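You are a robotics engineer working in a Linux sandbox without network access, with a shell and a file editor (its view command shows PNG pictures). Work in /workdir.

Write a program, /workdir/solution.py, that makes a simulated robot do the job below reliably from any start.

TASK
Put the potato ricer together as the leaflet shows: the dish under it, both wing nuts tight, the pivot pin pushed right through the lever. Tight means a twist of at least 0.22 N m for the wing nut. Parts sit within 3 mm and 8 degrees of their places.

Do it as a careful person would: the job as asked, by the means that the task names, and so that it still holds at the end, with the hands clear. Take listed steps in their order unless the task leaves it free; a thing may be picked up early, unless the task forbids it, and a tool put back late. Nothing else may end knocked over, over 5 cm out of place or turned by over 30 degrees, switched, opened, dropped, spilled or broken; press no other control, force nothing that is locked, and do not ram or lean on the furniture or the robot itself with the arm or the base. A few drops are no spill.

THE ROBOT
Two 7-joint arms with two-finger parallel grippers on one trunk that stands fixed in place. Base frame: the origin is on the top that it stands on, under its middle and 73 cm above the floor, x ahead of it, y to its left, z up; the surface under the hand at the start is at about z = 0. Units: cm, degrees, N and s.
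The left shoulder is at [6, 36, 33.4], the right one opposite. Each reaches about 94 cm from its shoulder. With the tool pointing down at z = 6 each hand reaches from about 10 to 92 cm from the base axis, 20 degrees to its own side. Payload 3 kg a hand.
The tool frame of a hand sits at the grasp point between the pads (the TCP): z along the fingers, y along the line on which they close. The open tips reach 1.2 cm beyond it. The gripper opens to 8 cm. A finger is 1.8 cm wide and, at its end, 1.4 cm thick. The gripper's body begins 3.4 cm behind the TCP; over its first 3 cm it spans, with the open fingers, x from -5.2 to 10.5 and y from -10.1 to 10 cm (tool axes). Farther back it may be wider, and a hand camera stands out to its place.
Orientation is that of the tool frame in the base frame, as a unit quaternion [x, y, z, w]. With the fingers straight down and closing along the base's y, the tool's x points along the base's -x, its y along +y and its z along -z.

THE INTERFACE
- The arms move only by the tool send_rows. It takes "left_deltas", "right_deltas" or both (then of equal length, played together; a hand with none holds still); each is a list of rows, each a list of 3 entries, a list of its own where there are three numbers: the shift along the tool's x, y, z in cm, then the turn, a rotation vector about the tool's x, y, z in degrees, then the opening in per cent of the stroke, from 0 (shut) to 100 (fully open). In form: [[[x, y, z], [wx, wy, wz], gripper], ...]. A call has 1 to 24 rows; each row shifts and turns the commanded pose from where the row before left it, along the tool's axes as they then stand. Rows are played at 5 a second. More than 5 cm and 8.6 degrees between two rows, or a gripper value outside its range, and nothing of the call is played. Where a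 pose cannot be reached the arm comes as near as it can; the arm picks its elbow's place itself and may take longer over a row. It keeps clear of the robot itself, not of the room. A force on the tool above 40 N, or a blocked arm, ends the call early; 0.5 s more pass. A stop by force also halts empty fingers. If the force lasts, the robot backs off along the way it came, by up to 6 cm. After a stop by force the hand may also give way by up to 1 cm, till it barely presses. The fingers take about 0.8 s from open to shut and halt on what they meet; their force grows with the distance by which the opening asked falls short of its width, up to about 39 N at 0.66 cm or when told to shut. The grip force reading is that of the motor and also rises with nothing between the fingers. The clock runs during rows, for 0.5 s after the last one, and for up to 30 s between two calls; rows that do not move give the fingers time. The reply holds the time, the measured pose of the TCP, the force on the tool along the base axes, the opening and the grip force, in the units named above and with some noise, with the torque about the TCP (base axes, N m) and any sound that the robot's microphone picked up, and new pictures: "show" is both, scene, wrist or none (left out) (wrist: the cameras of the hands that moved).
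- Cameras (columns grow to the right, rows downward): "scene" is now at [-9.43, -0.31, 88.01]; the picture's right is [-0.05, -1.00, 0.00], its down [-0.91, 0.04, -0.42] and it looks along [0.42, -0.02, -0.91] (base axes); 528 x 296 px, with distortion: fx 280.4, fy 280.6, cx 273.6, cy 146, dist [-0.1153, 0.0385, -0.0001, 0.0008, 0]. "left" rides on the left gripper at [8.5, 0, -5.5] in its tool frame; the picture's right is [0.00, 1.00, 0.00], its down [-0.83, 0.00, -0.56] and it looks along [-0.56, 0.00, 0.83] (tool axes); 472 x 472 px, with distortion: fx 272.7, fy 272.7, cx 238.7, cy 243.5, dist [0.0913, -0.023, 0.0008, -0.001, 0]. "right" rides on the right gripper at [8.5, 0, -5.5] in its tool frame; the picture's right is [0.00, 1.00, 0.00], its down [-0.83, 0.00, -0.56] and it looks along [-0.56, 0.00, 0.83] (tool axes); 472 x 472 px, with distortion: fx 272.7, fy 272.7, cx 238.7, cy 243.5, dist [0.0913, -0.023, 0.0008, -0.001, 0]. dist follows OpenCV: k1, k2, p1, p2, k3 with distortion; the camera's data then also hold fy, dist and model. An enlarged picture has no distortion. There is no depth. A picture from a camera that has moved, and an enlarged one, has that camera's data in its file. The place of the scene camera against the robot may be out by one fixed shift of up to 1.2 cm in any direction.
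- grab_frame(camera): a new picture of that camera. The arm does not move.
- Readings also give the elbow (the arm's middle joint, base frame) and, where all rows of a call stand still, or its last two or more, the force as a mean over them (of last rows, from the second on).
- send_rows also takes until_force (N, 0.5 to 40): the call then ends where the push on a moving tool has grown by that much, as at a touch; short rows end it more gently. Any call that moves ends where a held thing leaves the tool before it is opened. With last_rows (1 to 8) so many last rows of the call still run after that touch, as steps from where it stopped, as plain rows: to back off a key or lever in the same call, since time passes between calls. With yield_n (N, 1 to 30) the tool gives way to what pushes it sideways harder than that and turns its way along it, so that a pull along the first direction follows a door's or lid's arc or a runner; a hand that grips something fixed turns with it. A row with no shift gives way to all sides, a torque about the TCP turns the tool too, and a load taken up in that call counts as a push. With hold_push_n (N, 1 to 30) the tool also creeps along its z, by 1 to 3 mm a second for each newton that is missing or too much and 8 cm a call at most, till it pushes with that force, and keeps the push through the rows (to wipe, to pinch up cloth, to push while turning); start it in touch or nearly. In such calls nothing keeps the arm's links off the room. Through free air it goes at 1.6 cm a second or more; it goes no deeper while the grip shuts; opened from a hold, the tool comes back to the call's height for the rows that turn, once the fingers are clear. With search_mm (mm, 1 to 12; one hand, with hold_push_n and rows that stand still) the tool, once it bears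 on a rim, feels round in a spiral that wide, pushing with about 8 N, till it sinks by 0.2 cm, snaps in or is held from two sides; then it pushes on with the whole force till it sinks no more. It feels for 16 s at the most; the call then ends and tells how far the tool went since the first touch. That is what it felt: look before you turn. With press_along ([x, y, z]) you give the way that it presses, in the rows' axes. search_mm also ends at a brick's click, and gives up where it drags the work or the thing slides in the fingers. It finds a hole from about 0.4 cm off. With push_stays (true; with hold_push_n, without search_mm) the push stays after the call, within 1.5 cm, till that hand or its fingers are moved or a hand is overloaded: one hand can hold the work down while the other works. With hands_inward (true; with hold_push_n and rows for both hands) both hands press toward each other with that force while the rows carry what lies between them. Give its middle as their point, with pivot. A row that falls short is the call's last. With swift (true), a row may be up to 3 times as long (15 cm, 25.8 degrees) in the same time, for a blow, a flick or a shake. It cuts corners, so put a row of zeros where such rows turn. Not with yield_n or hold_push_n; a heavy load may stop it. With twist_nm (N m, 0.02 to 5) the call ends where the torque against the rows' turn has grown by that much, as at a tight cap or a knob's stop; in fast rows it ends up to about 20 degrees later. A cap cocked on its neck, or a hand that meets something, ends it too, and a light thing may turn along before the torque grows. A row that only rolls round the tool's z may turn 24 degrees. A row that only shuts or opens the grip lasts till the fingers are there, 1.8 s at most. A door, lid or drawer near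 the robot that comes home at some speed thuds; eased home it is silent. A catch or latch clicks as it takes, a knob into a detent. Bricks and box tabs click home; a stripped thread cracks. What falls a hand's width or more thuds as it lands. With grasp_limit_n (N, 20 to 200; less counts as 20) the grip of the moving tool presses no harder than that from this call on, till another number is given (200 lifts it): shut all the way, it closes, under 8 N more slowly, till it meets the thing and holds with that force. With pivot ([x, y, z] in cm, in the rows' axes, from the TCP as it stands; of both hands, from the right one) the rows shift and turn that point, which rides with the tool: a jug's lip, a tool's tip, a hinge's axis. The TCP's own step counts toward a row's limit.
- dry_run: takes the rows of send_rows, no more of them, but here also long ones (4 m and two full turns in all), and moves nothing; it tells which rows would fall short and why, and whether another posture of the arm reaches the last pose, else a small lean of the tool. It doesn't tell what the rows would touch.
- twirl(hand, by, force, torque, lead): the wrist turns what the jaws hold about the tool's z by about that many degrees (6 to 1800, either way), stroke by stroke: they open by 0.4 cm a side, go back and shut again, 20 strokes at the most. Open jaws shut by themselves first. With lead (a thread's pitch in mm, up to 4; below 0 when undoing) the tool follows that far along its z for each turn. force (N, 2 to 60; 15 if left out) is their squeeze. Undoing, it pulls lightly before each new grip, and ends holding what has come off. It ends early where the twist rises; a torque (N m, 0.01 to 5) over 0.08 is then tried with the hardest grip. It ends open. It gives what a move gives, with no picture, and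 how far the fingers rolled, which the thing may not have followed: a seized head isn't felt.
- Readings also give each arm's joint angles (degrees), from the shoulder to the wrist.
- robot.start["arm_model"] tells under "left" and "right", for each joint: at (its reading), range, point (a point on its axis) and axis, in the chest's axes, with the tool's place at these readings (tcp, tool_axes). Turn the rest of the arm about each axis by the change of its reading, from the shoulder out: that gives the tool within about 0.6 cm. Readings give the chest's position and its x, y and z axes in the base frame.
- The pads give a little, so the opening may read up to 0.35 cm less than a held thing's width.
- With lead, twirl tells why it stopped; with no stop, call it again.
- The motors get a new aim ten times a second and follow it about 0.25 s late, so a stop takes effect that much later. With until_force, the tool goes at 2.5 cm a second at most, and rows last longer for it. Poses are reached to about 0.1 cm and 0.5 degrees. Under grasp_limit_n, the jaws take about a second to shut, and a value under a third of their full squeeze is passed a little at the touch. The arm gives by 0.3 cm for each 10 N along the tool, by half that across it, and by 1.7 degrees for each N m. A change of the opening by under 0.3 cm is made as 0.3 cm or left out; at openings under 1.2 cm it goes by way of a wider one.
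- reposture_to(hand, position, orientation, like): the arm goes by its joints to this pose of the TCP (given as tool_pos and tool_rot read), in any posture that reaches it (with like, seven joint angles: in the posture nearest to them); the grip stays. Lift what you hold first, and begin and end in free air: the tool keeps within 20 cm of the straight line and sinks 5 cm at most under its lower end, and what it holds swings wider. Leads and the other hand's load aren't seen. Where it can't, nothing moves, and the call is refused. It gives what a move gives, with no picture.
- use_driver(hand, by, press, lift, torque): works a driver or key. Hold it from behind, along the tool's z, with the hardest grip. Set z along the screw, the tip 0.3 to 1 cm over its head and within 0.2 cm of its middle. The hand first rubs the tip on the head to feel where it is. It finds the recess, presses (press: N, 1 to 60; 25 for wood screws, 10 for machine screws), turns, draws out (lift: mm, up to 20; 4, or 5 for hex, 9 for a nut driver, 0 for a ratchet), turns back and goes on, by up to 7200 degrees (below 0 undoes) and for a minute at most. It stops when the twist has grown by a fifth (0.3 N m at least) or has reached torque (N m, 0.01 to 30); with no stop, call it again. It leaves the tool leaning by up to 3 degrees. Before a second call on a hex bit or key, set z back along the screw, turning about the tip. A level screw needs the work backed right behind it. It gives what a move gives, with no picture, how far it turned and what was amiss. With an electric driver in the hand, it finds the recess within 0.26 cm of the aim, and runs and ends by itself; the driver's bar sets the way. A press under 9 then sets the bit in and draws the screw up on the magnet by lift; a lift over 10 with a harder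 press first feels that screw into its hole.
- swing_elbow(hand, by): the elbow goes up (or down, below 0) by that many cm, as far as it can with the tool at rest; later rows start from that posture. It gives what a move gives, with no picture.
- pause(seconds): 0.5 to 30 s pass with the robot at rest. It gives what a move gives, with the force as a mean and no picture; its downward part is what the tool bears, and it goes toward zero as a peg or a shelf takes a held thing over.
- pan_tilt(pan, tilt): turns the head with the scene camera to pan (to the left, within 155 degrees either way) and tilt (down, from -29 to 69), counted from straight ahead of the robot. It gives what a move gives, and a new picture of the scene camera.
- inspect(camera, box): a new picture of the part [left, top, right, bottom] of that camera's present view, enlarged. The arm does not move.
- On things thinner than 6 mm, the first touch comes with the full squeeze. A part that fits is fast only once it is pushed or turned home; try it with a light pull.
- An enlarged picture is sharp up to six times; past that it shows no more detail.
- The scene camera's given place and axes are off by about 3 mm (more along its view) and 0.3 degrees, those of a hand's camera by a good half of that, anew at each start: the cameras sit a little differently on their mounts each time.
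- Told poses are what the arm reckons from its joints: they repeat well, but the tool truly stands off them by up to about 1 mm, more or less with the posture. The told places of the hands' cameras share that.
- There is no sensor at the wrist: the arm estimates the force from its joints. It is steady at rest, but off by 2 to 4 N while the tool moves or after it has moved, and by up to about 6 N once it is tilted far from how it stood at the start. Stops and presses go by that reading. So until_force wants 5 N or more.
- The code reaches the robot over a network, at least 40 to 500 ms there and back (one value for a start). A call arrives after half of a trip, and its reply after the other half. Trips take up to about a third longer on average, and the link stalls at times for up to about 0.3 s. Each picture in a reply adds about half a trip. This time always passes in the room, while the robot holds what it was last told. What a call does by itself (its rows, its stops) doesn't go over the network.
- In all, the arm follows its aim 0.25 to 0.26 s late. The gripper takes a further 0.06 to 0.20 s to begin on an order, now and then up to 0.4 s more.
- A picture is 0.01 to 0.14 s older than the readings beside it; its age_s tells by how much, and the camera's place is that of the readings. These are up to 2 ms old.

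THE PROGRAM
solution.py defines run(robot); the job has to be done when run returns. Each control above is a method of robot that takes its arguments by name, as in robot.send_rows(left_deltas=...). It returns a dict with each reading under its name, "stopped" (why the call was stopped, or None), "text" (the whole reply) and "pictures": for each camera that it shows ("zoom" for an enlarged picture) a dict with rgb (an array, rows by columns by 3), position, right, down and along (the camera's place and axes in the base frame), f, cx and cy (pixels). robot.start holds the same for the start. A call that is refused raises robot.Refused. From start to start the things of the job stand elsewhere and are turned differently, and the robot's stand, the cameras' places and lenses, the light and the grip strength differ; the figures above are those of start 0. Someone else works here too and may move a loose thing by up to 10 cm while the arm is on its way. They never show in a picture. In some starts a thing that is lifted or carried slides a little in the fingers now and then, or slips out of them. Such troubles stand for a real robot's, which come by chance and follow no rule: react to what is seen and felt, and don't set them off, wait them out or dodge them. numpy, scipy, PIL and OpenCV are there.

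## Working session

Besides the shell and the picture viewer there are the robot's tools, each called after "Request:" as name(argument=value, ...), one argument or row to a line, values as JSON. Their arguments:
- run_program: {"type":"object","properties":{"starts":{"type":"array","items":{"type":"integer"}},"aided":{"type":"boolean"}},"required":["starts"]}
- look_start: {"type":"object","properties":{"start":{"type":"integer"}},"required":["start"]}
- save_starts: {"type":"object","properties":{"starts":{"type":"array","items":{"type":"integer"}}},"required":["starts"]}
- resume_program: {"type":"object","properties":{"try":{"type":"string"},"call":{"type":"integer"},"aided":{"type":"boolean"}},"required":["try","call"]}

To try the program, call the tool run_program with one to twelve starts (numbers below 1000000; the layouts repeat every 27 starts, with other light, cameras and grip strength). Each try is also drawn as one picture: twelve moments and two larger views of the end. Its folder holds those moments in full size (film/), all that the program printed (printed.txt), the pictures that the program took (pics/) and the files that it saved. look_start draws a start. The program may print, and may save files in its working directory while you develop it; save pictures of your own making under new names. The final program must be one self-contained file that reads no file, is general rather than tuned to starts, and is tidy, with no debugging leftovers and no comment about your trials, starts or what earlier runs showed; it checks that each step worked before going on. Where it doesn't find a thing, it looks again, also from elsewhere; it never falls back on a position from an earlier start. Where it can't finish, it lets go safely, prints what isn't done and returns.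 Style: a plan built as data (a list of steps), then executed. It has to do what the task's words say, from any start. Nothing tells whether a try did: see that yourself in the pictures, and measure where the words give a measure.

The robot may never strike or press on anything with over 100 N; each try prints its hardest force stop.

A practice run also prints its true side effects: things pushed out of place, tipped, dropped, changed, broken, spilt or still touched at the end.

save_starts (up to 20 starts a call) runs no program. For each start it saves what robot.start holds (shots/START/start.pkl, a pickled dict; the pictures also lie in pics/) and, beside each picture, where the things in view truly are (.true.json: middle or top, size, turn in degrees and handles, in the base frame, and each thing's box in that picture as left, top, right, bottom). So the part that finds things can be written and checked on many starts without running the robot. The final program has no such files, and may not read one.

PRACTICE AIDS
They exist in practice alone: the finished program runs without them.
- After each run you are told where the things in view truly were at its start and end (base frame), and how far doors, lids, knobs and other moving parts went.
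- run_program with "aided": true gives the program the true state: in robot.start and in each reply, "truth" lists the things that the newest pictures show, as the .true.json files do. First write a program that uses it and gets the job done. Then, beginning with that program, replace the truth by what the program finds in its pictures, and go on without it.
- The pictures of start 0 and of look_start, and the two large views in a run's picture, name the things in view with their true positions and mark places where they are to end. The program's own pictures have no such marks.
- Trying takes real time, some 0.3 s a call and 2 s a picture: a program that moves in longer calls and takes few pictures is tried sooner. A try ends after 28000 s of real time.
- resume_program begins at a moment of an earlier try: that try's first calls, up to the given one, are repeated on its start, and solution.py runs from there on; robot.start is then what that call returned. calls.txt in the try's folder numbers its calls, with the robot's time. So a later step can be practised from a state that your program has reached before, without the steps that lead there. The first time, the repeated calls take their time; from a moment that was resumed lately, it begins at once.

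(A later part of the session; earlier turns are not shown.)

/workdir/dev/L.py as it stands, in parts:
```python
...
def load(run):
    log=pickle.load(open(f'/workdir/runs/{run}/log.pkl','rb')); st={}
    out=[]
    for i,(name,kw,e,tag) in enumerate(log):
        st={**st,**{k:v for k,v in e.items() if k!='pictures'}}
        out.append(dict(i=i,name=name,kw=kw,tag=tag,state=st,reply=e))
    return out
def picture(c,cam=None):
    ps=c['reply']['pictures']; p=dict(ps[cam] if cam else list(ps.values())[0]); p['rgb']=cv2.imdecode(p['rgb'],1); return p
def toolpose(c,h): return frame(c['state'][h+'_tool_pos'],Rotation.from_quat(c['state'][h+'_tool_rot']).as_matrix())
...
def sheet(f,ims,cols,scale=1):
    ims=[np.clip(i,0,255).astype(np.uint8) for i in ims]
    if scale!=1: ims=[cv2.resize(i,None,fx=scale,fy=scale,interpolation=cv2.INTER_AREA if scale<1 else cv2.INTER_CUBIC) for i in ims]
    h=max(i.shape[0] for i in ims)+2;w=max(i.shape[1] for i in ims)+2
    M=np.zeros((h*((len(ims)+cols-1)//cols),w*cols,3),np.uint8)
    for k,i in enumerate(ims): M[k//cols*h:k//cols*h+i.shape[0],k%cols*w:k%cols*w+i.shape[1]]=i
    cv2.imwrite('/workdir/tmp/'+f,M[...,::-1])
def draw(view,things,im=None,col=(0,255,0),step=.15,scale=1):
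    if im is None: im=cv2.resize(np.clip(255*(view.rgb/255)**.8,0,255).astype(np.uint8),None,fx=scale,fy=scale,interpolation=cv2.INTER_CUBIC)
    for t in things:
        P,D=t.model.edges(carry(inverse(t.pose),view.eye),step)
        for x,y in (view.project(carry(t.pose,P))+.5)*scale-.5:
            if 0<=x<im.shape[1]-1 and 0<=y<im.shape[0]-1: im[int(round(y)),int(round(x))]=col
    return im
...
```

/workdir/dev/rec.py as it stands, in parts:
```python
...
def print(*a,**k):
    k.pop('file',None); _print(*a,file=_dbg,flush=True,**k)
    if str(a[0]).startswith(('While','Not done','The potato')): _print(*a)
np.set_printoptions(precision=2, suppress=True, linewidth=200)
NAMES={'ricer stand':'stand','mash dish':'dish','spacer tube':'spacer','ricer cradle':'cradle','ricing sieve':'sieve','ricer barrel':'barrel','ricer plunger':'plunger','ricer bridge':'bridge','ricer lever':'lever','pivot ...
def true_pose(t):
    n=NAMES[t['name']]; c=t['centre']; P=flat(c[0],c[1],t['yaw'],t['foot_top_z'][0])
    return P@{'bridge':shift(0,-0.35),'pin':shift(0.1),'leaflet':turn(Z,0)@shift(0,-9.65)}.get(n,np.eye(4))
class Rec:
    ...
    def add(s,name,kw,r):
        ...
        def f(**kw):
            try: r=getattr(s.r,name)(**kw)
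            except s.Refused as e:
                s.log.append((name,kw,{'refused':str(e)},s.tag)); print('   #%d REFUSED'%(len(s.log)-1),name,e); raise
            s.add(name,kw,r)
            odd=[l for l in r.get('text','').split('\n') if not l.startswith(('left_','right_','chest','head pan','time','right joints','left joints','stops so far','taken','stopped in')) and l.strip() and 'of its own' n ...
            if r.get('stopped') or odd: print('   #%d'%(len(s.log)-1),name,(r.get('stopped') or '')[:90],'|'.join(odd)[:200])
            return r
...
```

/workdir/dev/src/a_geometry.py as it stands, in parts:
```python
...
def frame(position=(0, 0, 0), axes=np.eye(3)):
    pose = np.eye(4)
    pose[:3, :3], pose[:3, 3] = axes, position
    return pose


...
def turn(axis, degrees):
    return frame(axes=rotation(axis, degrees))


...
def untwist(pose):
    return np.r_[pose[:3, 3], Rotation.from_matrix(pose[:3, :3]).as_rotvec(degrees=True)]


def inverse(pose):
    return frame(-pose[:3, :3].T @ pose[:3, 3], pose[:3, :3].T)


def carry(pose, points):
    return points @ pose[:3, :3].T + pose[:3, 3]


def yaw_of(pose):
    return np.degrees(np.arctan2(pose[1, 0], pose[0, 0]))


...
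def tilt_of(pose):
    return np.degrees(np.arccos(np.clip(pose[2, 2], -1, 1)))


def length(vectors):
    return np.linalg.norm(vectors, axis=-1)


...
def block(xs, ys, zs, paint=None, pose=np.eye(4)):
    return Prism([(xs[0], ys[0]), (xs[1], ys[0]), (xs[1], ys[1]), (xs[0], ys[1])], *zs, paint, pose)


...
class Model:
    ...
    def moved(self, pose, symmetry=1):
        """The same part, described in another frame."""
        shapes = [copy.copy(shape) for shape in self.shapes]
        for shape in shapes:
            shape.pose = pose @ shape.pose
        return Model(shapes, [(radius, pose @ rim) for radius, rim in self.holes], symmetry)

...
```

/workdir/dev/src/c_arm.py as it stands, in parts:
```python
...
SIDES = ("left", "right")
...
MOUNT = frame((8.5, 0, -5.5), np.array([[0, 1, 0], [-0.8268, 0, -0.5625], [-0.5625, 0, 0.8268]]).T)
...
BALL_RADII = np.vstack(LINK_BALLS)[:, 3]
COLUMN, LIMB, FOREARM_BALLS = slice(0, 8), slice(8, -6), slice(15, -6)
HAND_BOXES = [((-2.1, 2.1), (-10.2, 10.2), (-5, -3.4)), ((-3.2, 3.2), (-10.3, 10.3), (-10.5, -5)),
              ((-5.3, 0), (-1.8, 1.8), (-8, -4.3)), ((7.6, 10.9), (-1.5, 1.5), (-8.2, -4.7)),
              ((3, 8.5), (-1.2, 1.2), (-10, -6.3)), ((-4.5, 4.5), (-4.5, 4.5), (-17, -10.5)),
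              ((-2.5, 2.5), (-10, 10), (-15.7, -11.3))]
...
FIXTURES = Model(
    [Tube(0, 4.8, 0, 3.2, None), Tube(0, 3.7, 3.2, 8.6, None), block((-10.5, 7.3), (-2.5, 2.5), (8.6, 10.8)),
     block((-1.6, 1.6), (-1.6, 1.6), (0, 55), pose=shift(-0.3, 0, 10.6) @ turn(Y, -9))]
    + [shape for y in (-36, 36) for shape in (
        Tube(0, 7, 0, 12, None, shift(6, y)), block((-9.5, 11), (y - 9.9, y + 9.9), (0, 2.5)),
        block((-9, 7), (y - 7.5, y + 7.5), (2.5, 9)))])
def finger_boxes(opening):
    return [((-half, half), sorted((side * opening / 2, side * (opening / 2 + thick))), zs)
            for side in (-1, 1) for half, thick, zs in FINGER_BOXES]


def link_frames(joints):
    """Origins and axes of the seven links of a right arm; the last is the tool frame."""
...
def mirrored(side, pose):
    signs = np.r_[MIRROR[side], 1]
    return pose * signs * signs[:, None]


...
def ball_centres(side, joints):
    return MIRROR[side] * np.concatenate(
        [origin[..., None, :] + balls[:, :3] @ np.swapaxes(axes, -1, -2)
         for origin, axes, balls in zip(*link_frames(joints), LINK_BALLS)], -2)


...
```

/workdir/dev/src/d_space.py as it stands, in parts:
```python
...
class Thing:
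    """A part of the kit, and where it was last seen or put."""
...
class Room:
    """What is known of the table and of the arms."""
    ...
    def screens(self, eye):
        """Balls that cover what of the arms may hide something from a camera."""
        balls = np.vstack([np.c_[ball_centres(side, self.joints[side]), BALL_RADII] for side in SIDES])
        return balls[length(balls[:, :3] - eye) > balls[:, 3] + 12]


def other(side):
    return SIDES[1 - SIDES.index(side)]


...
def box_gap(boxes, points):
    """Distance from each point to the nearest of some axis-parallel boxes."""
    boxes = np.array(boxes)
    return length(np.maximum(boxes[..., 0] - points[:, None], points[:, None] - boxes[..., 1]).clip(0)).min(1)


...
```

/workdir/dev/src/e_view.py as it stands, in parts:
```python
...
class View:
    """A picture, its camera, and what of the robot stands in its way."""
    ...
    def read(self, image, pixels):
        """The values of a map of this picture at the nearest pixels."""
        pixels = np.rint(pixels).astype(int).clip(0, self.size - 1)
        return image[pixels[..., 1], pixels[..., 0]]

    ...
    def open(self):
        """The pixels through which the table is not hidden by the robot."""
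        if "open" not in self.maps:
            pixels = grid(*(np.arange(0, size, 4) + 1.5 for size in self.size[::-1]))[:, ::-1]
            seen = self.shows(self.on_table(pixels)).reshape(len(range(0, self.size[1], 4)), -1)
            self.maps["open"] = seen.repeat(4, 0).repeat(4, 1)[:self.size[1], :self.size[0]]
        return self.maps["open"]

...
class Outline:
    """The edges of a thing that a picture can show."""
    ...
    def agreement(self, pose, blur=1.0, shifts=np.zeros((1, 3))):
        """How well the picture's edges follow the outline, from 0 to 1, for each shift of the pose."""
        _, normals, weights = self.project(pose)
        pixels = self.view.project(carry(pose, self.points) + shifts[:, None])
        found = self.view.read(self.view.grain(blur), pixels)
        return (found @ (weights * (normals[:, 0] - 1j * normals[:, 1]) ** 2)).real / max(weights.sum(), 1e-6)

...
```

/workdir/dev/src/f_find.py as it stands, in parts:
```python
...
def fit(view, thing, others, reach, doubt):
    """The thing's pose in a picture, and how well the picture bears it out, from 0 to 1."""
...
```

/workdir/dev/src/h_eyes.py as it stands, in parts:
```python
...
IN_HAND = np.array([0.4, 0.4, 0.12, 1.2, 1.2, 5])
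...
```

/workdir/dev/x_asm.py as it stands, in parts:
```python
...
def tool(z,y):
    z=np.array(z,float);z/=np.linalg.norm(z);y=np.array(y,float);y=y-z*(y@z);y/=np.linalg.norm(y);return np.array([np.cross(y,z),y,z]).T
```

View /workdir/runs/024_start6/film.png

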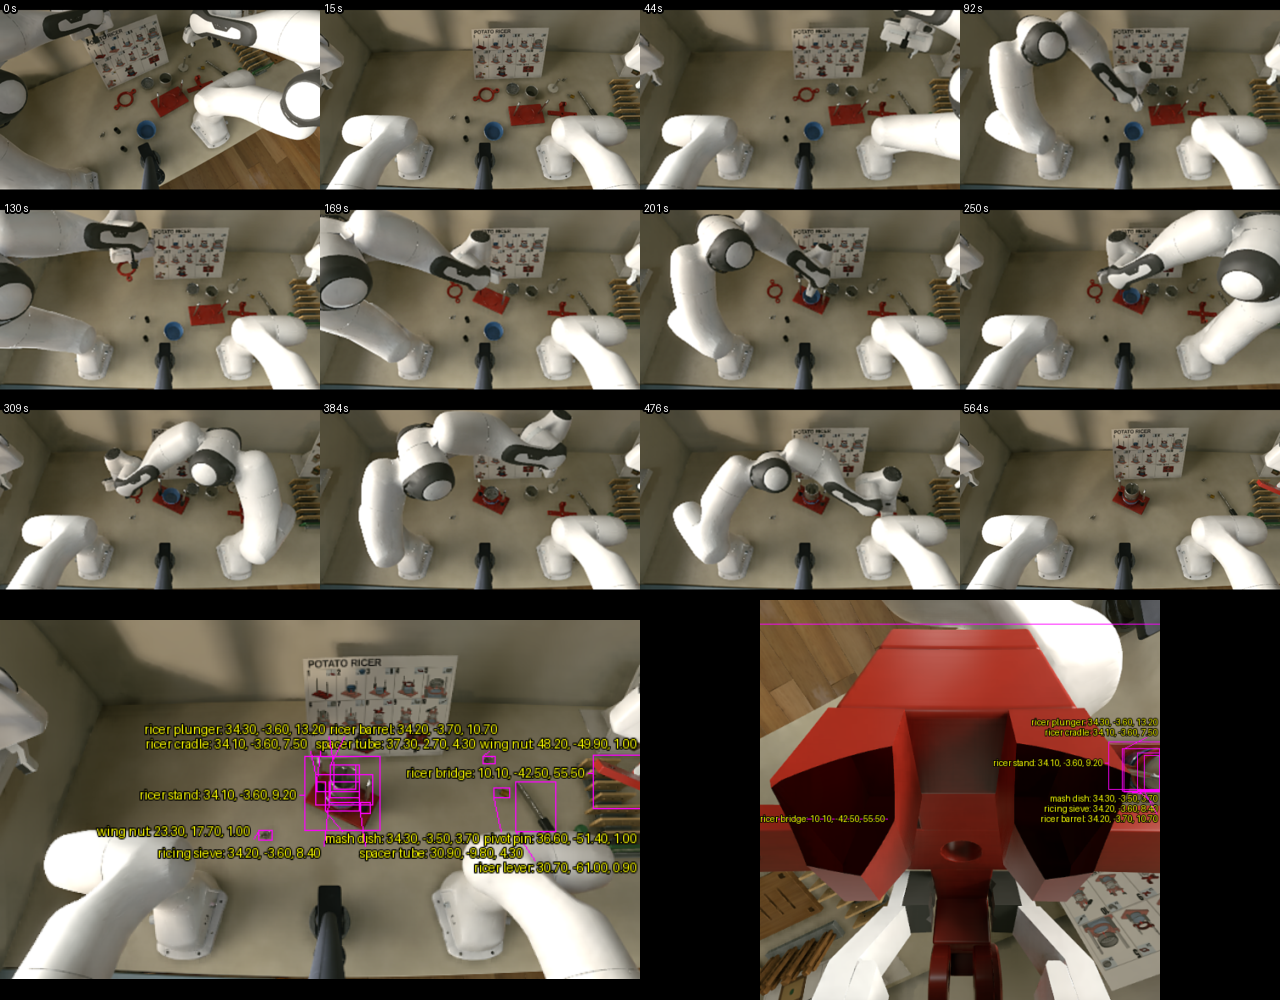

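```bash
cd /workdir; cat > tmp/w1.py <<'E'
exec(open('/workdir/dev/L.py').read())
log=load('024_start6')
for i in (259,260,267,271,279,284,289):
    s=log[i]['state']; J={h:np.array(s[h+'_joint angles']) for h in SIDES}
    L=ball_centres('left',J['left']); R=ball_centres('right',J['right'])
    d=length(L[:,None]-R)-BALL_RADII[:,None]-BALL_RADII
    a,b=np.unravel_index(d.argmin(),d.shape)
    g=cKDTree(FIXTURES.cloud).query(L[8:])[0]-BALL_RADII[8:]
    print(i,J['left'],'elbow',s['left_elbow'],'arm-arm %.1f'%d.min(),a,b,'fix %.1f'%g.min(),g.argmin()+8,L[8+g.argmin()], 'axis', (length(L[8:,:2])-BALL_RADII[8:]).min().round(1), 'wrist',mirrored('left',frame(link_frames(J['left'])[0][4]))[:3,3])
for i in range(292,307):
    print(i,log[i]['name'],{k:np.round(v,1) if k!='hand' else v for k,v in log[i]['kw'].items() if k in('hand','position','like')},log[i]['state']['right_joint angles'])
E
python3 tmp/w1.py; grep -h "would meet\|REFUSED" runs/*/dbg.txt | cut -c1-200 | sort | uniq -c | sort -rn | head -20; ls tmp
```

```text
259 [ 48.2  51.9  42.7  68.3 -32.3  57.3  -6.7] elbow [20.91, 10.88, 48.08] arm-arm 1.8 25 3 fix 13.2 29 [ 21.94 -40.83  25.93] axis 12.6 wrist [ 25.73 -27.66  42.75]
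260 [ 50.5  61.7  36.7  70.5 -36.   44.3  -5.2] elbow [21.9, 9.0, 42.6] arm-arm 1.5 20 4 fix 3.9 25 [ 19.74 -39.05  17.81] axis 12.5 wrist [ 26.09 -27.54  28.71]
267 [  43.8   61.5   44.1   76.2  -44.1   45.1 -181.1] elbow [24.11, 10.72, 43.3] arm-arm 2.2 24 0 fix 3.9 24 [ 19.65 -37.28  18.25] axis 15.5 wrist [ 26.72 -25.89  29.17]
271 [  37.    60.7   48.7   83.8  -51.5   43.8 -177.4] elbow [26.39, 12.92, 44.09] arm-arm 2.7 24 0 fix 4.0 24 [ 20.22 -34.52  17.67] axis 18.7 wrist [ 27.77 -23.24  28.7 ]
279 [ 49.   51.8  31.1  85.6 -28.5  36.5  -7.2] elbow [22.01, 11.21, 47.41] arm-arm 2.6 25 0 fix 4.0 25 [ 20.04 -34.73  18.02] axis 13.1 wrist [ 26.1  -23.27  28.96]
284 [ 45.2  60.2  41.7  76.3 -41.5  44.2  -1.8] elbow [23.6, 10.51, 43.8] arm-arm 2.3 20 4 fix 4.1 25 [ 19.75 -37.37  18.42] axis 14.8 wrist [ 26.6  -25.91  29.36]
289 [  43.9   61.3   43.9   76.3  -44.6   44.6 -180.1] elbow [24.12, 10.68, 43.29] arm-arm 2.2 24 1 fix 4.0 24 [ 19.66 -37.42  18.36] axis 15.5 wrist [ 26.69 -25.87  29.23]
292 reposture_to {'hand': 'left', 'position': array([40.9, 26.1, 56.4]), 'like': array([ 15.1, -26.8,   9.9, 111.7, -17.9, 104.7, -53.5])} [0.0, -71.4, -13.0, 132.7, -6.0, 132.5, 20.0]
293 reposture_to {'hand': 'left', 'position': array([11.6, 43.2, 53.8]), 'like': array([  0.3, -71.5, -13.2, 132.7,  -6. , 132.5,  20.4])} [0.0, -71.4, -13.0, 132.7, -6.0, 132.5, 20.0]
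294 reposture_to {'hand': 'right', 'position': array([ 51.8, -36.2,  42.6]), 'like': array([ 14.7, -33.4, -29. , 152.7,  90.3,  49.5, -91. ])} [13.7, -32.9, -28.3, 152.6, 90.4, 50.3, -91.1]
295 reposture_to {'hand': 'right', 'position': array([ 27.8, -44.5,  10.3]), 'like': array([  24.5,   -8.1,  -39.7,  166.1,  154.5,   -5.9, -165. ])} [20.4, -8.3, -32.9, 167.4, 148.5, -5.1, -156.1]
296 send_rows {} [24.3, -8.6, -36.1, 167.2, 146.7, -6.0, -154.4]
297 inspect {} [24.3, -8.6, -36.1, 167.2, 146.7, -6.0, -154.4]
298 send_rows {} [23.9, -7.8, -35.4, 167.0, 147.3, -5.6, -154.1]
299 send_rows {} [27.7, 17.3, -33.9, 165.2, 147.7, 17.5, -146.2]
300 send_rows {} [27.7, 17.3, -33.9, 165.2, 147.7, 17.5, -146.2]
301 send_rows {} [25.3, -8.9, -38.5, 167.1, 148.4, -5.8, -157.4]
302 inspect {} [25.3, -8.9, -38.5, 167.1, 148.4, -5.8, -157.4]
303 reposture_to {'hand': 'right', 'position': array([ 43.7, -30.2,  51.2]), 'like': array([ 11.4, -43.7, -24.4, 148. ,  62.6,  71. , -58.6])} [25.3, -8.9, -38.5, 167.1, 148.4, -5.8, -157.4]
304 reposture_to {'hand': 'right', 'position': array([ 43.7, -30.2,  51.2]), 'like': array([ 11.4, -43.7, -24.4, 148. ,  62.6,  71. , -58.6])} [25.3, -8.9, -38.5, 167.1, 148.4, -5.8, -157.4]
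305 reposture_to {'hand': 'right', 'position': array([ 43.7, -30.2,  51.2]), 'like': array([ 11.4, -43.7, -24.4, 148. ,  62.6,  71. , -58.6])} [25.3, -8.9, -38.5, 167.1, 148.4, -5.8, -157.4]
306 reposture_to {'hand': 'right', 'position': array([ 43.7, -30.2,  51.2]), 'like': array([ 11.4, -43.7, -24.4, 148. ,  62.6,  71. , -58.6])} [11.4, -43.7, -24.3, 148.0, 62.6, 70.8, -58.4]
      8 left hand would fall short: row 19, 20, 21 (row 19: the arm would meet the robot's body; short by 0.9 cm and 0.0 degrees; no clear posture reaches the last pose from here; it does with the tool turned
      7    #70 dry_run  left hand would fall short: row 19, 20, 21 (row 19: the arm would meet the robot's body; short by 0.9 cm and 0.0 degrees; no clear posture reaches the last pose from here; it does with
      6 left hand would fall short: row 15, 16, 17, 18, 19, 20, 21 (row 15: the arm would meet the robot's body; short by 0.9 cm and 0.0 degrees; no clear posture reaches the last pose from here)
      5    #71 dry_run  left hand would fall short: row 15, 16, 17, 18, 19, 20, 21 (row 15: the arm would meet the robot's body; short by 0.9 cm and 0.0 degrees; no clear posture reaches the last pose from he
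      2 left hand would fall short: row 15, 16, 17, 18, 19, 20, 21 (row 15: the arm would meet the robot's body; short by 1.0 cm and 0.0 degrees; no clear posture reaches the last pose from here)
      2    #71 dry_run  left hand would fall short: row 15, 16, 17, 18, 19, 20, 21 (row 15: the arm would meet the robot's body; short by 1.0 cm and 0.0 degrees; no clear posture reaches the last pose from he
      1    #72 dry_run  left hand would fall short: row 15, 16, 17, 18, 19, 20, 21 (row 15: the arm would meet the robot's body; short by 0.9 cm and 0.0 degrees; no clear posture reaches the last pose from he
      1    #71 dry_run  left hand would fall short: row 19, 20, 21 (row 19: the arm would meet the robot's body; short by 0.9 cm and 0.0 degrees; no clear posture reaches the last pose from here; it does with
      1    #569 REFUSED send_rows 104.62500000000001 is not a number from 0 to 100
      1    #550 REFUSED send_rows 104.62500000000001 is not a number from 0 to 100
      1    #531 REFUSED send_rows 104.62500000000001 is not a number from 0 to 100
      1    #493 REFUSED send_rows 104.62500000000001 is not a number from 0 to 100
      1    #453 REFUSED send_rows 104.62500000000001 is not a number from 0 to 100
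      1    #442 REFUSED send_rows 104.62500000000001 is not a number from 0 to 100
      1    #430 send_rows  right hand out of reach, approached as far as the arm can: row 8 (row 8: the arm would meet the robot's body; short by 0.0 cm and 8.0 degrees)
      1    #394 send_rows  right hand out of reach, approached as far as the arm can: row 3 (row 3: the arm would meet the robot's body; short by 0.0 cm and 10.0 degrees)
      1    #371 REFUSED send_rows 102.0 is not a number from 0 to 100
      1    #370 REFUSED send_rows 105.0 is not a number from 0 to 100
      1    #369 REFUSED send_rows 102.0 is not a number from 0 to 100
      1    #368 REFUSED send_rows 105.0 is not a number from 0 to 100
a.png
all_a.png
b.png
dbg.txt
f1.png
f1.py
f2.py
f3.py
lay.png
laydraw.py
layouts.pkl
log.pkl
m1.png
m1.py
m2.png
m3.png
nw.py
p1.py
plan0.txt
plan1.txt
plan10.txt
plan11.txt
plan12.txt
plan13.txt
plan14.txt
plan15.txt
plan16.txt
plan17.txt
plan18.txt
plan19.txt
plan2.txt
plan20.txt
plan21.txt
plan22.txt
plan23.txt
plan24.txt
plan25.txt
plan26.txt
plan3.txt
plan4.txt
plan5.txt
plan6.txt
plan7.txt
plan8.txt
plan9.txt
plansim.txt
src_v1
v1.py
v10.py
v2.py
v3.py
v4.png
v4.py
v4.txt
v5.py
v6.py
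v7.py
v8.py
v9.py
w1.py
why.py
```

```bash
cd /workdir; cat > tmp/w2.py <<'E'
exec(open('/workdir/dev/L.py').read())
import glob
for r in sorted(glob.glob('runs/*/log.pkl')):
    run=r.split('/')[1]
    try: log=load(run)
    except Exception as e: continue
    low=[]
    for c in log:
        if c['name']!='send_rows' or 'text' not in c['reply']: continue
        for h in SIDES:
            if h+'_deltas' not in c['kw']: continue
            T=toolpose(c,h); s=c['state']; o=other(h)
            boxes=HAND_BOXES+finger_boxes(s[h+'_gripper_width'])
            F=FIXTURES.cloud; g=box_gap(boxes,carry(inverse(T),F)); k=g.argmin()
            B=ball_centres(o,np.array(s[o+'_joint angles'])); go=(box_gap(boxes,carry(inverse(T),B))-BALL_RADII).min()
            B=ball_centres(h,np.array(s[h+'_joint angles']))[COLUMN]; gw=(box_gap(boxes,carry(inverse(T),B))-BALL_RADII[COLUMN]).min()
            met='would meet' in c['reply']['text']
            if met or min(g[k],go,gw)<3.2: low.append('%s #%d %s %s fix %.1f at %s other %.1f own %.1f tool %s'%(run,c['i'],h[0],'MET' if met else 'ok ',g[k],F[k].round(0),go,gw,T[:3,3].round(0)))
    print('\n'.join(low[:14])) if low else None
E
python3 tmp/w2.py; grep -h -B1 "dry_run" runs/*/dbg.txt | grep -v "^--" | cut -c1-330 | sed -n 1,14p
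```

```text
020_start38 #63 l ok  fix 11.0 at [11. 31. 12.] other 28.5 own 2.5 tool [24. 15. 15.]
022_start14 #339 r ok  fix 2.4 at [6. 2. 9.] other 9.7 own 31.5 tool [13. 10.  2.]
022_start14 #340 r ok  fix 2.4 at [6. 2. 9.] other 9.7 own 31.5 tool [13. 10.  2.]
022_start6 #120 l ok  fix 13.1 at [-1. -1. 28.] other 2.9 own 23.6 tool [15. -9. 25.]
022_start6 #160 r ok  fix 8.5 at [-2.  1. 33.] other 3.1 own 23.9 tool [11. 10. 25.]
022_start6 #394 r MET fix 20.5 at [ 7.  2. 11.] other 20.1 own 31.9 tool [35.  5. 18.]
022_start6 #430 r MET fix 20.8 at [ 7.  2. 11.] other 20.9 own 31.9 tool [35.  5. 18.]
024_start6 #118 l ok  fix 2.7 at [ 7. -2. 11.] other 15.9 own 29.9 tool [18. -8.  4.]
024_start6 #119 l ok  fix 2.7 at [ 7. -2. 11.] other 15.8 own 30.0 tool [18. -8.  4.]
024_start6 #160 r ok  fix 1.5 at [ 6.  2. 11.] other 7.2 own 31.8 tool [11. 10.  5.]
024_start6 #161 r ok  fix 1.5 at [ 6.  2. 11.] other 7.2 own 31.8 tool [11. 10.  5.]
024_start6 #162 r ok  fix 6.0 at [-2.  1. 32.] other 2.2 own 28.2 tool [11. 10. 25.]
024_start6 #260 l MET fix 3.5 at [ 13. -37.  12.] other 3.1 own 52.5 tool [ 26. -41.  11.]
024_start6 #262 l MET fix 3.5 at [ 13. -37.  12.] other 3.1 own 52.5 tool [ 26. -41.  11.]
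024_start6 #263 l ok  fix 3.5 at [ 13. -37.  12.] other 3.1 own 52.5 tool [ 26. -41.  11.]
024_start6 #264 l ok  fix 14.6 at [ 12. -38.  12.] other 2.4 own 50.9 tool [ 25. -41.  25.]
024_start6 #267 l MET fix 3.7 at [ 13. -36.  12.] other 2.9 own 51.8 tool [ 26. -40.  11.]
024_start6 #268 l ok  fix 3.7 at [ 13. -36.  12.] other 2.9 own 51.8 tool [ 26. -40.  11.]
024_start6 #269 l ok  fix 14.4 at [ 13. -37.  12.] other 2.8 own 51.6 tool [ 26. -40.  25.]
024_start6 #271 l MET fix 3.8 at [ 13. -35.  12.] other 3.2 own 50.7 tool [ 26. -37.  11.]
024_start6 #273 l MET fix 3.9 at [ 13. -35.  12.] other 3.2 own 50.7 tool [ 26. -37.  11.]
dry [20.  0. 25.] camera to [1. 0. 0.] [-1. -0. -0.]
   #70 dry_run  left hand would fall short: row 19, 20, 21 (row 19: the arm would meet the robot's body; short by 0.9 cm and 0.0 degrees; no clear posture reaches the last pose from here; it does with the tool turned
dry [20.  0.  7.] camera to [1. 0. 0.] [-1. -0. -0.]
   #71 dry_run  left hand would fall short: row 15, 16, 17, 18, 19, 20, 21 (row 15: the arm would meet the robot's body; short by 0.9 cm and 0.0 degrees; no clear posture reaches the last pose from here)
dry [20.  0. 25.] camera to [1. 0. 0.] [-1. -0. -0.]
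   #70 dry_run  left hand would fall short: row 19, 20, 21 (row 19: the arm would meet the robot's body; short by 0.9 cm and 0.0 degrees; no clear posture reaches the last pose from here; it does with the tool turned
dry [20.  0.  7.] camera to [1. 0. 0.] [-1. -0. -0.]
   #71 dry_run  left hand would fall short: row 15, 16, 17, 18, 19, 20, 21 (row 15: the arm would meet the robot's body; short by 1.0 cm and 0.0 degrees; no clear posture reaches the last pose from here)
dry [20.  0. 25.] camera to [1. 0. 0.] [-1. -0. -0.]
   #70 dry_run  left hand would fall short: row 19, 20, 21 (row 19: the arm would meet the robot's body; short by 0.9 cm and 0.0 degrees; no clear posture reaches the last pose from here; it does with the tool turned
dry [20.  0.  7.] camera to [1. 0. 0.] [-1. -0. -0.]
   #71 dry_run  left hand would fall short: row 15, 16, 17, 18, 19, 20, 21 (row 15: the arm would meet the robot's body; short by 0.9 cm and 0.0 degrees; no clear posture reaches the last pose from here)
dry [20.  0. 25.] camera to [1. 0. 0.] [-1. -0. -0.]
   #70 dry_run  left hand would fall short: row 19, 20, 21 (row 19: the arm would meet the robot's body; short by 0.9 cm and 0.0 degrees; no clear posture reaches the last pose from here; it does with the tool turned
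```

```bash
cd /workdir; cat > tmp/w3.py <<'E'
exec(open('/workdir/dev/L.py').read())
log=load('024_start6')
for i in (260,267,271,279,284,289):
    c=log[i]; T=toolpose(c,'left'); print([round(box_gap(HAND_BOXES,carry(inverse(T),np.array([[6,-36,z]])))[0],1) for z in (0,3,5,7,9,11)])
log=load('022_start6')
for i in list(range(390,397))+list(range(427,432)):
    c=log[i]; print(i,c['name'],c['state']['right_joint angles'],c['state']['left_joint angles'],toolpose(c,'right')[:3,3],round(180-tilt_of(toolpose(c,'right'))),'MET' if 'would meet' in c['reply'].get('text','') else '')
import glob
rows=[]
for r in sorted(glob.glob('runs/*/log.pkl')):
    try: log=load(r.split('/')[1])
    except Exception: continue
    for c in log:
        for h in SIDES: rows.append(c['state'][h+'_joint angles'][4:])
rows=np.unique(np.round(np.array(rows)/5)*5,axis=0)
for j7 in range(-210,120,15):
    m=(rows[:,2]>=j7)&(rows[:,2]<j7+15)
    if m.any(): print(j7,rows[m,1].min(),rows[m,1].max(),m.sum())
E
python3 tmp/w3.py
```

```text
[np.float64(16.9), np.float64(14.6), np.float64(13.2), np.float64(11.9), np.float64(10.9), np.float64(10.2)]
[np.float64(17.2), np.float64(14.8), np.float64(13.4), np.float64(12.1), np.float64(11.0), np.float64(10.2)]
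[np.float64(17.2), np.float64(14.9), np.float64(13.5), np.float64(12.2), np.float64(11.2), np.float64(10.4)]
[np.float64(17.4), np.float64(15.1), np.float64(13.7), np.float64(12.4), np.float64(11.3), np.float64(10.4)]
[np.float64(17.4), np.float64(15.0), np.float64(13.5), np.float64(12.2), np.float64(11.1), np.float64(10.3)]
[np.float64(17.2), np.float64(14.8), np.float64(13.3), np.float64(12.0), np.float64(11.0), np.float64(10.2)]
390 send_rows [135.2, 33.9, -80.3, 132.5, 44.3, 51.3, 118.6] [0.1, -71.3, -13.3, 132.6, -5.9, 132.5, 20.2] [34.41  5.66 18.41] 1 
391 send_rows [135.0, 34.0, -80.0, 132.3, 44.1, 51.4, 119.0] [0.1, -71.3, -13.2, 132.6, -5.9, 132.5, 20.2] [34.32  5.85 18.37] 1 
392 send_rows [132.3, 26.1, -77.1, 133.2, 34.5, 47.6, 89.1] [0.1, -71.3, -13.2, 132.6, -5.9, 132.5, 20.2] [34.67  5.35 18.61] 2 
393 send_rows [132.2, 26.1, -76.9, 133.2, 34.4, 47.4, 88.6] [0.1, -71.3, -13.3, 132.6, -5.9, 132.5, 20.2] [34.64  5.39 18.56] 2 
394 send_rows [137.5, 54.7, -87.0, 130.0, 61.1, 66.7, 118.9] [0.1, -71.3, -13.3, 132.6, -5.9, 132.5, 20.2] [34.58  5.47 18.5 ] 2 MET
395 send_rows [137.4, 54.7, -87.0, 130.0, 61.1, 66.6, 118.8] [0.1, -71.3, -13.3, 132.6, -5.9, 132.5, 20.2] [34.6   5.45 18.49] 2 
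396 send_rows [136.7, 43.3, -84.0, 131.5, 51.5, 57.8, 58.6] [0.1, -71.3, -13.2, 132.6, -5.9, 132.5, 20.2] [34.93  5.03 18.62] 2 
427 send_rows [133.6, 31.5, -79.7, 133.3, 40.5, 49.9, 15.3] [0.1, -71.3, -13.2, 132.6, -5.9, 132.5, 20.2] [35.28  4.46 18.3 ] 2 
428 send_rows [127.7, 21.1, -72.5, 134.1, 27.0, 44.2, -31.0] [0.1, -71.3, -13.2, 132.6, -5.9, 132.5, 20.2] [35.25  4.84 18.16] 2 
429 send_rows [127.5, 20.9, -72.4, 134.2, 26.9, 44.0, -31.6] [0.1, -71.3, -13.2, 132.6, -5.9, 132.5, 20.2] [35.23  4.83 18.15] 2 
430 send_rows [136.6, 55.0, -86.6, 130.3, 61.4, 65.9, 119.2] [0.1, -71.3, -13.2, 132.6, -5.9, 132.5, 20.2] [35.26  4.88 18.1 ] 2 MET
431 send_rows [136.6, 54.7, -86.5, 129.9, 61.5, 66.1, 119.2] [0.1, -71.3, -13.2, 132.6, -5.9, 132.5, 20.2] [35.08  5.23 18.18] 2 
-210 105.0 110.0 2
-195 25.0 105.0 7
-180 -25.0 100.0 40
-165 -25.0 105.0 29
-150 -25.0 100.0 30
-135 15.0 80.0 30
-120 10.0 90.0 41
-105 20.0 95.0 24
-90 25.0 100.0 27
-75 10.0 100.0 36
-60 5.0 110.0 49
-45 -25.0 95.0 41
-30 -25.0 130.0 61
-15 20.0 115.0 90
0 5.0 125.0 68
15 5.0 135.0 48
30 20.0 115.0 55
45 20.0 135.0 42
60 25.0 120.0 35
75 5.0 125.0 32
90 40.0 100.0 6
105 65.0 65.0 1
```

```bash
cd /workdir; cat >> dev/L.py <<'E'
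def replay_view(log,i,mounts=None):
    """the View of an inspect call, as the program had it"""
    c=log[i]; h=c['kw']['camera']; T=toolpose(c,h); s=c['state']
    room=Room(); room.joints={k:np.array(s[k+'_joint angles']) for k in SIDES}
    pose=T@(mounts[h] if mounts else MOUNT)
    hand=[block(*box,pose=T) for box in np.add(finger_boxes(s[h+'_gripper_width'])+HAND_BOXES[:1],(-0.1,0.1))]
    v=View(picture(c),pose,room.screens(pose[:3,3]),hand+FIXTURES.shapes); v.tool=T; v.side=h; return v
def mounts_of(run):
    S=pickle.load(open(sorted(glob.glob(f'/workdir/runs/{run}/ckpt*.pkl'),key=lambda f:int(f.split('ckpt')[1][:-4]))[-1],'rb')); return {h:S[h][1] for h in SIDES}
def true_things(log,i):
    return [Thing(NAMES[t['name']],true_pose(t)) for t in log[i]['reply'].get('truth') or [] if t['name'] in NAMES]
E
cat > tmp/w4.py <<'E'
exec(open('/workdir/dev/L.py').read())
run='024_start14'; log=load(run); M=mounts_of(run)
v=replay_view(log,71,M); t=[t for t in true_things(log,71) if t.name=='lever'][0]
print(untwist(inverse(v.tool)@t.pose), v.focus)
v0=replay_view(log,66,M); t0=[t for t in true_things(log,66) if t.name=='lever'][0]
log6=load('024_start6'); v2=replay_view(log6,302,mounts_of('024_start6')); t2=[t for t in true_things(log6,302) if t.name=='bridge'][0]
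sheet('a.png',[draw(v0,[t0]),draw(v,[t]),draw(v2,[t2])],3)
jaws=v.tool@turn(X,90); inside=inverse(jaws)@t.pose; model=t.model.moved(inside)
m=fit(v,Thing('lever',jaws,model),[],(0.7,.7,.2,6),IN_HAND); print(m.score,untwist(inverse(jaws)@m.pose))
o=Outline(v,Thing('lever',jaws,model)); print(o.agreement(jaws,0.8+0.03*o.scale),o.share,len(o.points),o.scale)
E
python3 tmp/w4.py
```

```text
[  -0.42    0.01    1.62 -126.57 -127.42   -0.16] [286.7 286.7]
0.11115039026254273 [ 0.08  0.54  0.03 -0.03 -0.29 -2.74]
[0.5] 0.3235294117647059 99 28.733233601901496
```

View /workdir/tmp/a.png

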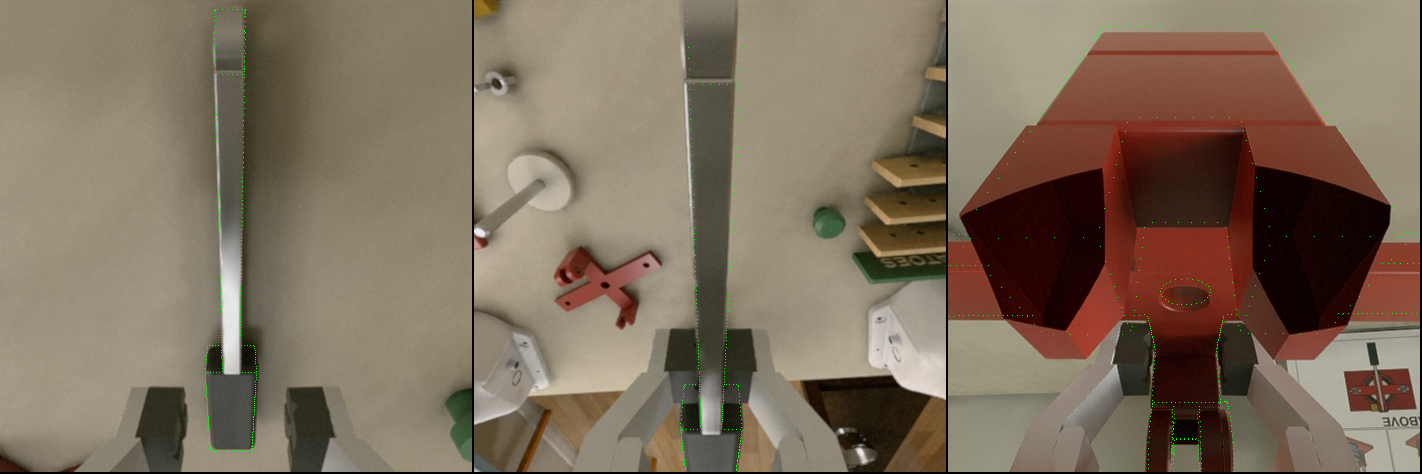

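```bash
cd /workdir; cat > tmp/w5.py <<'E'
exec(open('/workdir/dev/L.py').read())
run='024_start6'; log=load(run); M=mounts_of(run); ims=[]
t0=[t for t in true_things(log,84) if t.name=='cradle'][0]
hold=inverse(toolpose(log[87],'left'))@t0.pose
print([ (c['i'],c['name']) for c in log[84:93]])
for i in (89,92,96):
    v=replay_view(log,i,M); tt=[t for t in log[i]['reply']['truth'] if t['name']=='ricer cradle'][0]; print(tt)
    t=Thing('cradle',v.tool@hold)
    jaws=v.tool@turn(X,90); inside=inverse(jaws)@t.pose; model=t.model.moved(inside)
    m=fit(v,Thing('cradle',jaws,model),[],(0.7,.7,.2,6),IN_HAND); print(i,m.score,untwist(inverse(jaws)@m.pose))
    t.pose=m.pose@inside; im=draw(v,[t],col=(255,255,0))
    m=fit(v,t,[],(0.1,.1,.1,15),np.array([.3,.3,.3,4,4,10])); print('  own',m.score,untwist(inverse(t.pose)@m.pose),m.pose[:3,3],yaw_of(m.pose),tilt_of(m.pose))
    t.pose=m.pose; ims.append(draw(v,[t],im)); hold=inverse(v.tool)@t.pose
sheet('a.png',ims,3)
E
python3 tmp/w5.py
```

```text
[(84, 'inspect'), (85, 'send_rows'), (86, 'send_rows'), (87, 'send_rows'), (88, 'send_rows'), (89, 'inspect'), (90, 'reposture_to'), (91, 'send_rows'), (92, 'inspect')]
{'name': 'ricer cradle', 'centre': [38.6, -0.9, 23.4], 'size': [16.8, 9.6, 1.0], 'yaw': -71.0, 'tilt': 7, 'foot_top_z': [21.8, 25.1]}
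89 0.45441552329463863 [ 0.21  0.54 -0.06  0.51 -0.92 -1.54]
  own 0.46413478137770103 [-0.01  0.01  0.04  0.51  1.47  1.32] [38.43 -0.84 22.9 ] -74.79645532138817 3.1540246764512108
{'name': 'ricer cradle', 'centre': [39.9, 18.1, 4.6], 'size': [16.8, 9.6, 1.0], 'yaw': 18.0, 'tilt': 5, 'foot_top_z': [3.3, 5.9]}
92 0.5661150190131908 [-0.17 -0.28 -0.15  1.59 -0.6  -3.03]
  own 0.7230040684015432 [-0.02 -0.    0.03 -0.9  -0.13  2.59] [39.86 18.05  4.22] 17.97784149725458 4.500121755716271
{'name': 'ricer cradle', 'centre': [40.0, 18.0, 4.4], 'size': [16.8, 9.6, 1.0], 'yaw': 18.0, 'tilt': 1, 'foot_top_z': [3.7, 5.0]}
96 0.7488417707589367 [ 0.   -0.01  0.   -0.03 -0.03 -0.05]
  own 0.7474692872204955 [-0.    0.   -0.   -0.   -0.    0.01] [39.98 18.    4.01] 18.101870882882945 1.0254019520558815
```

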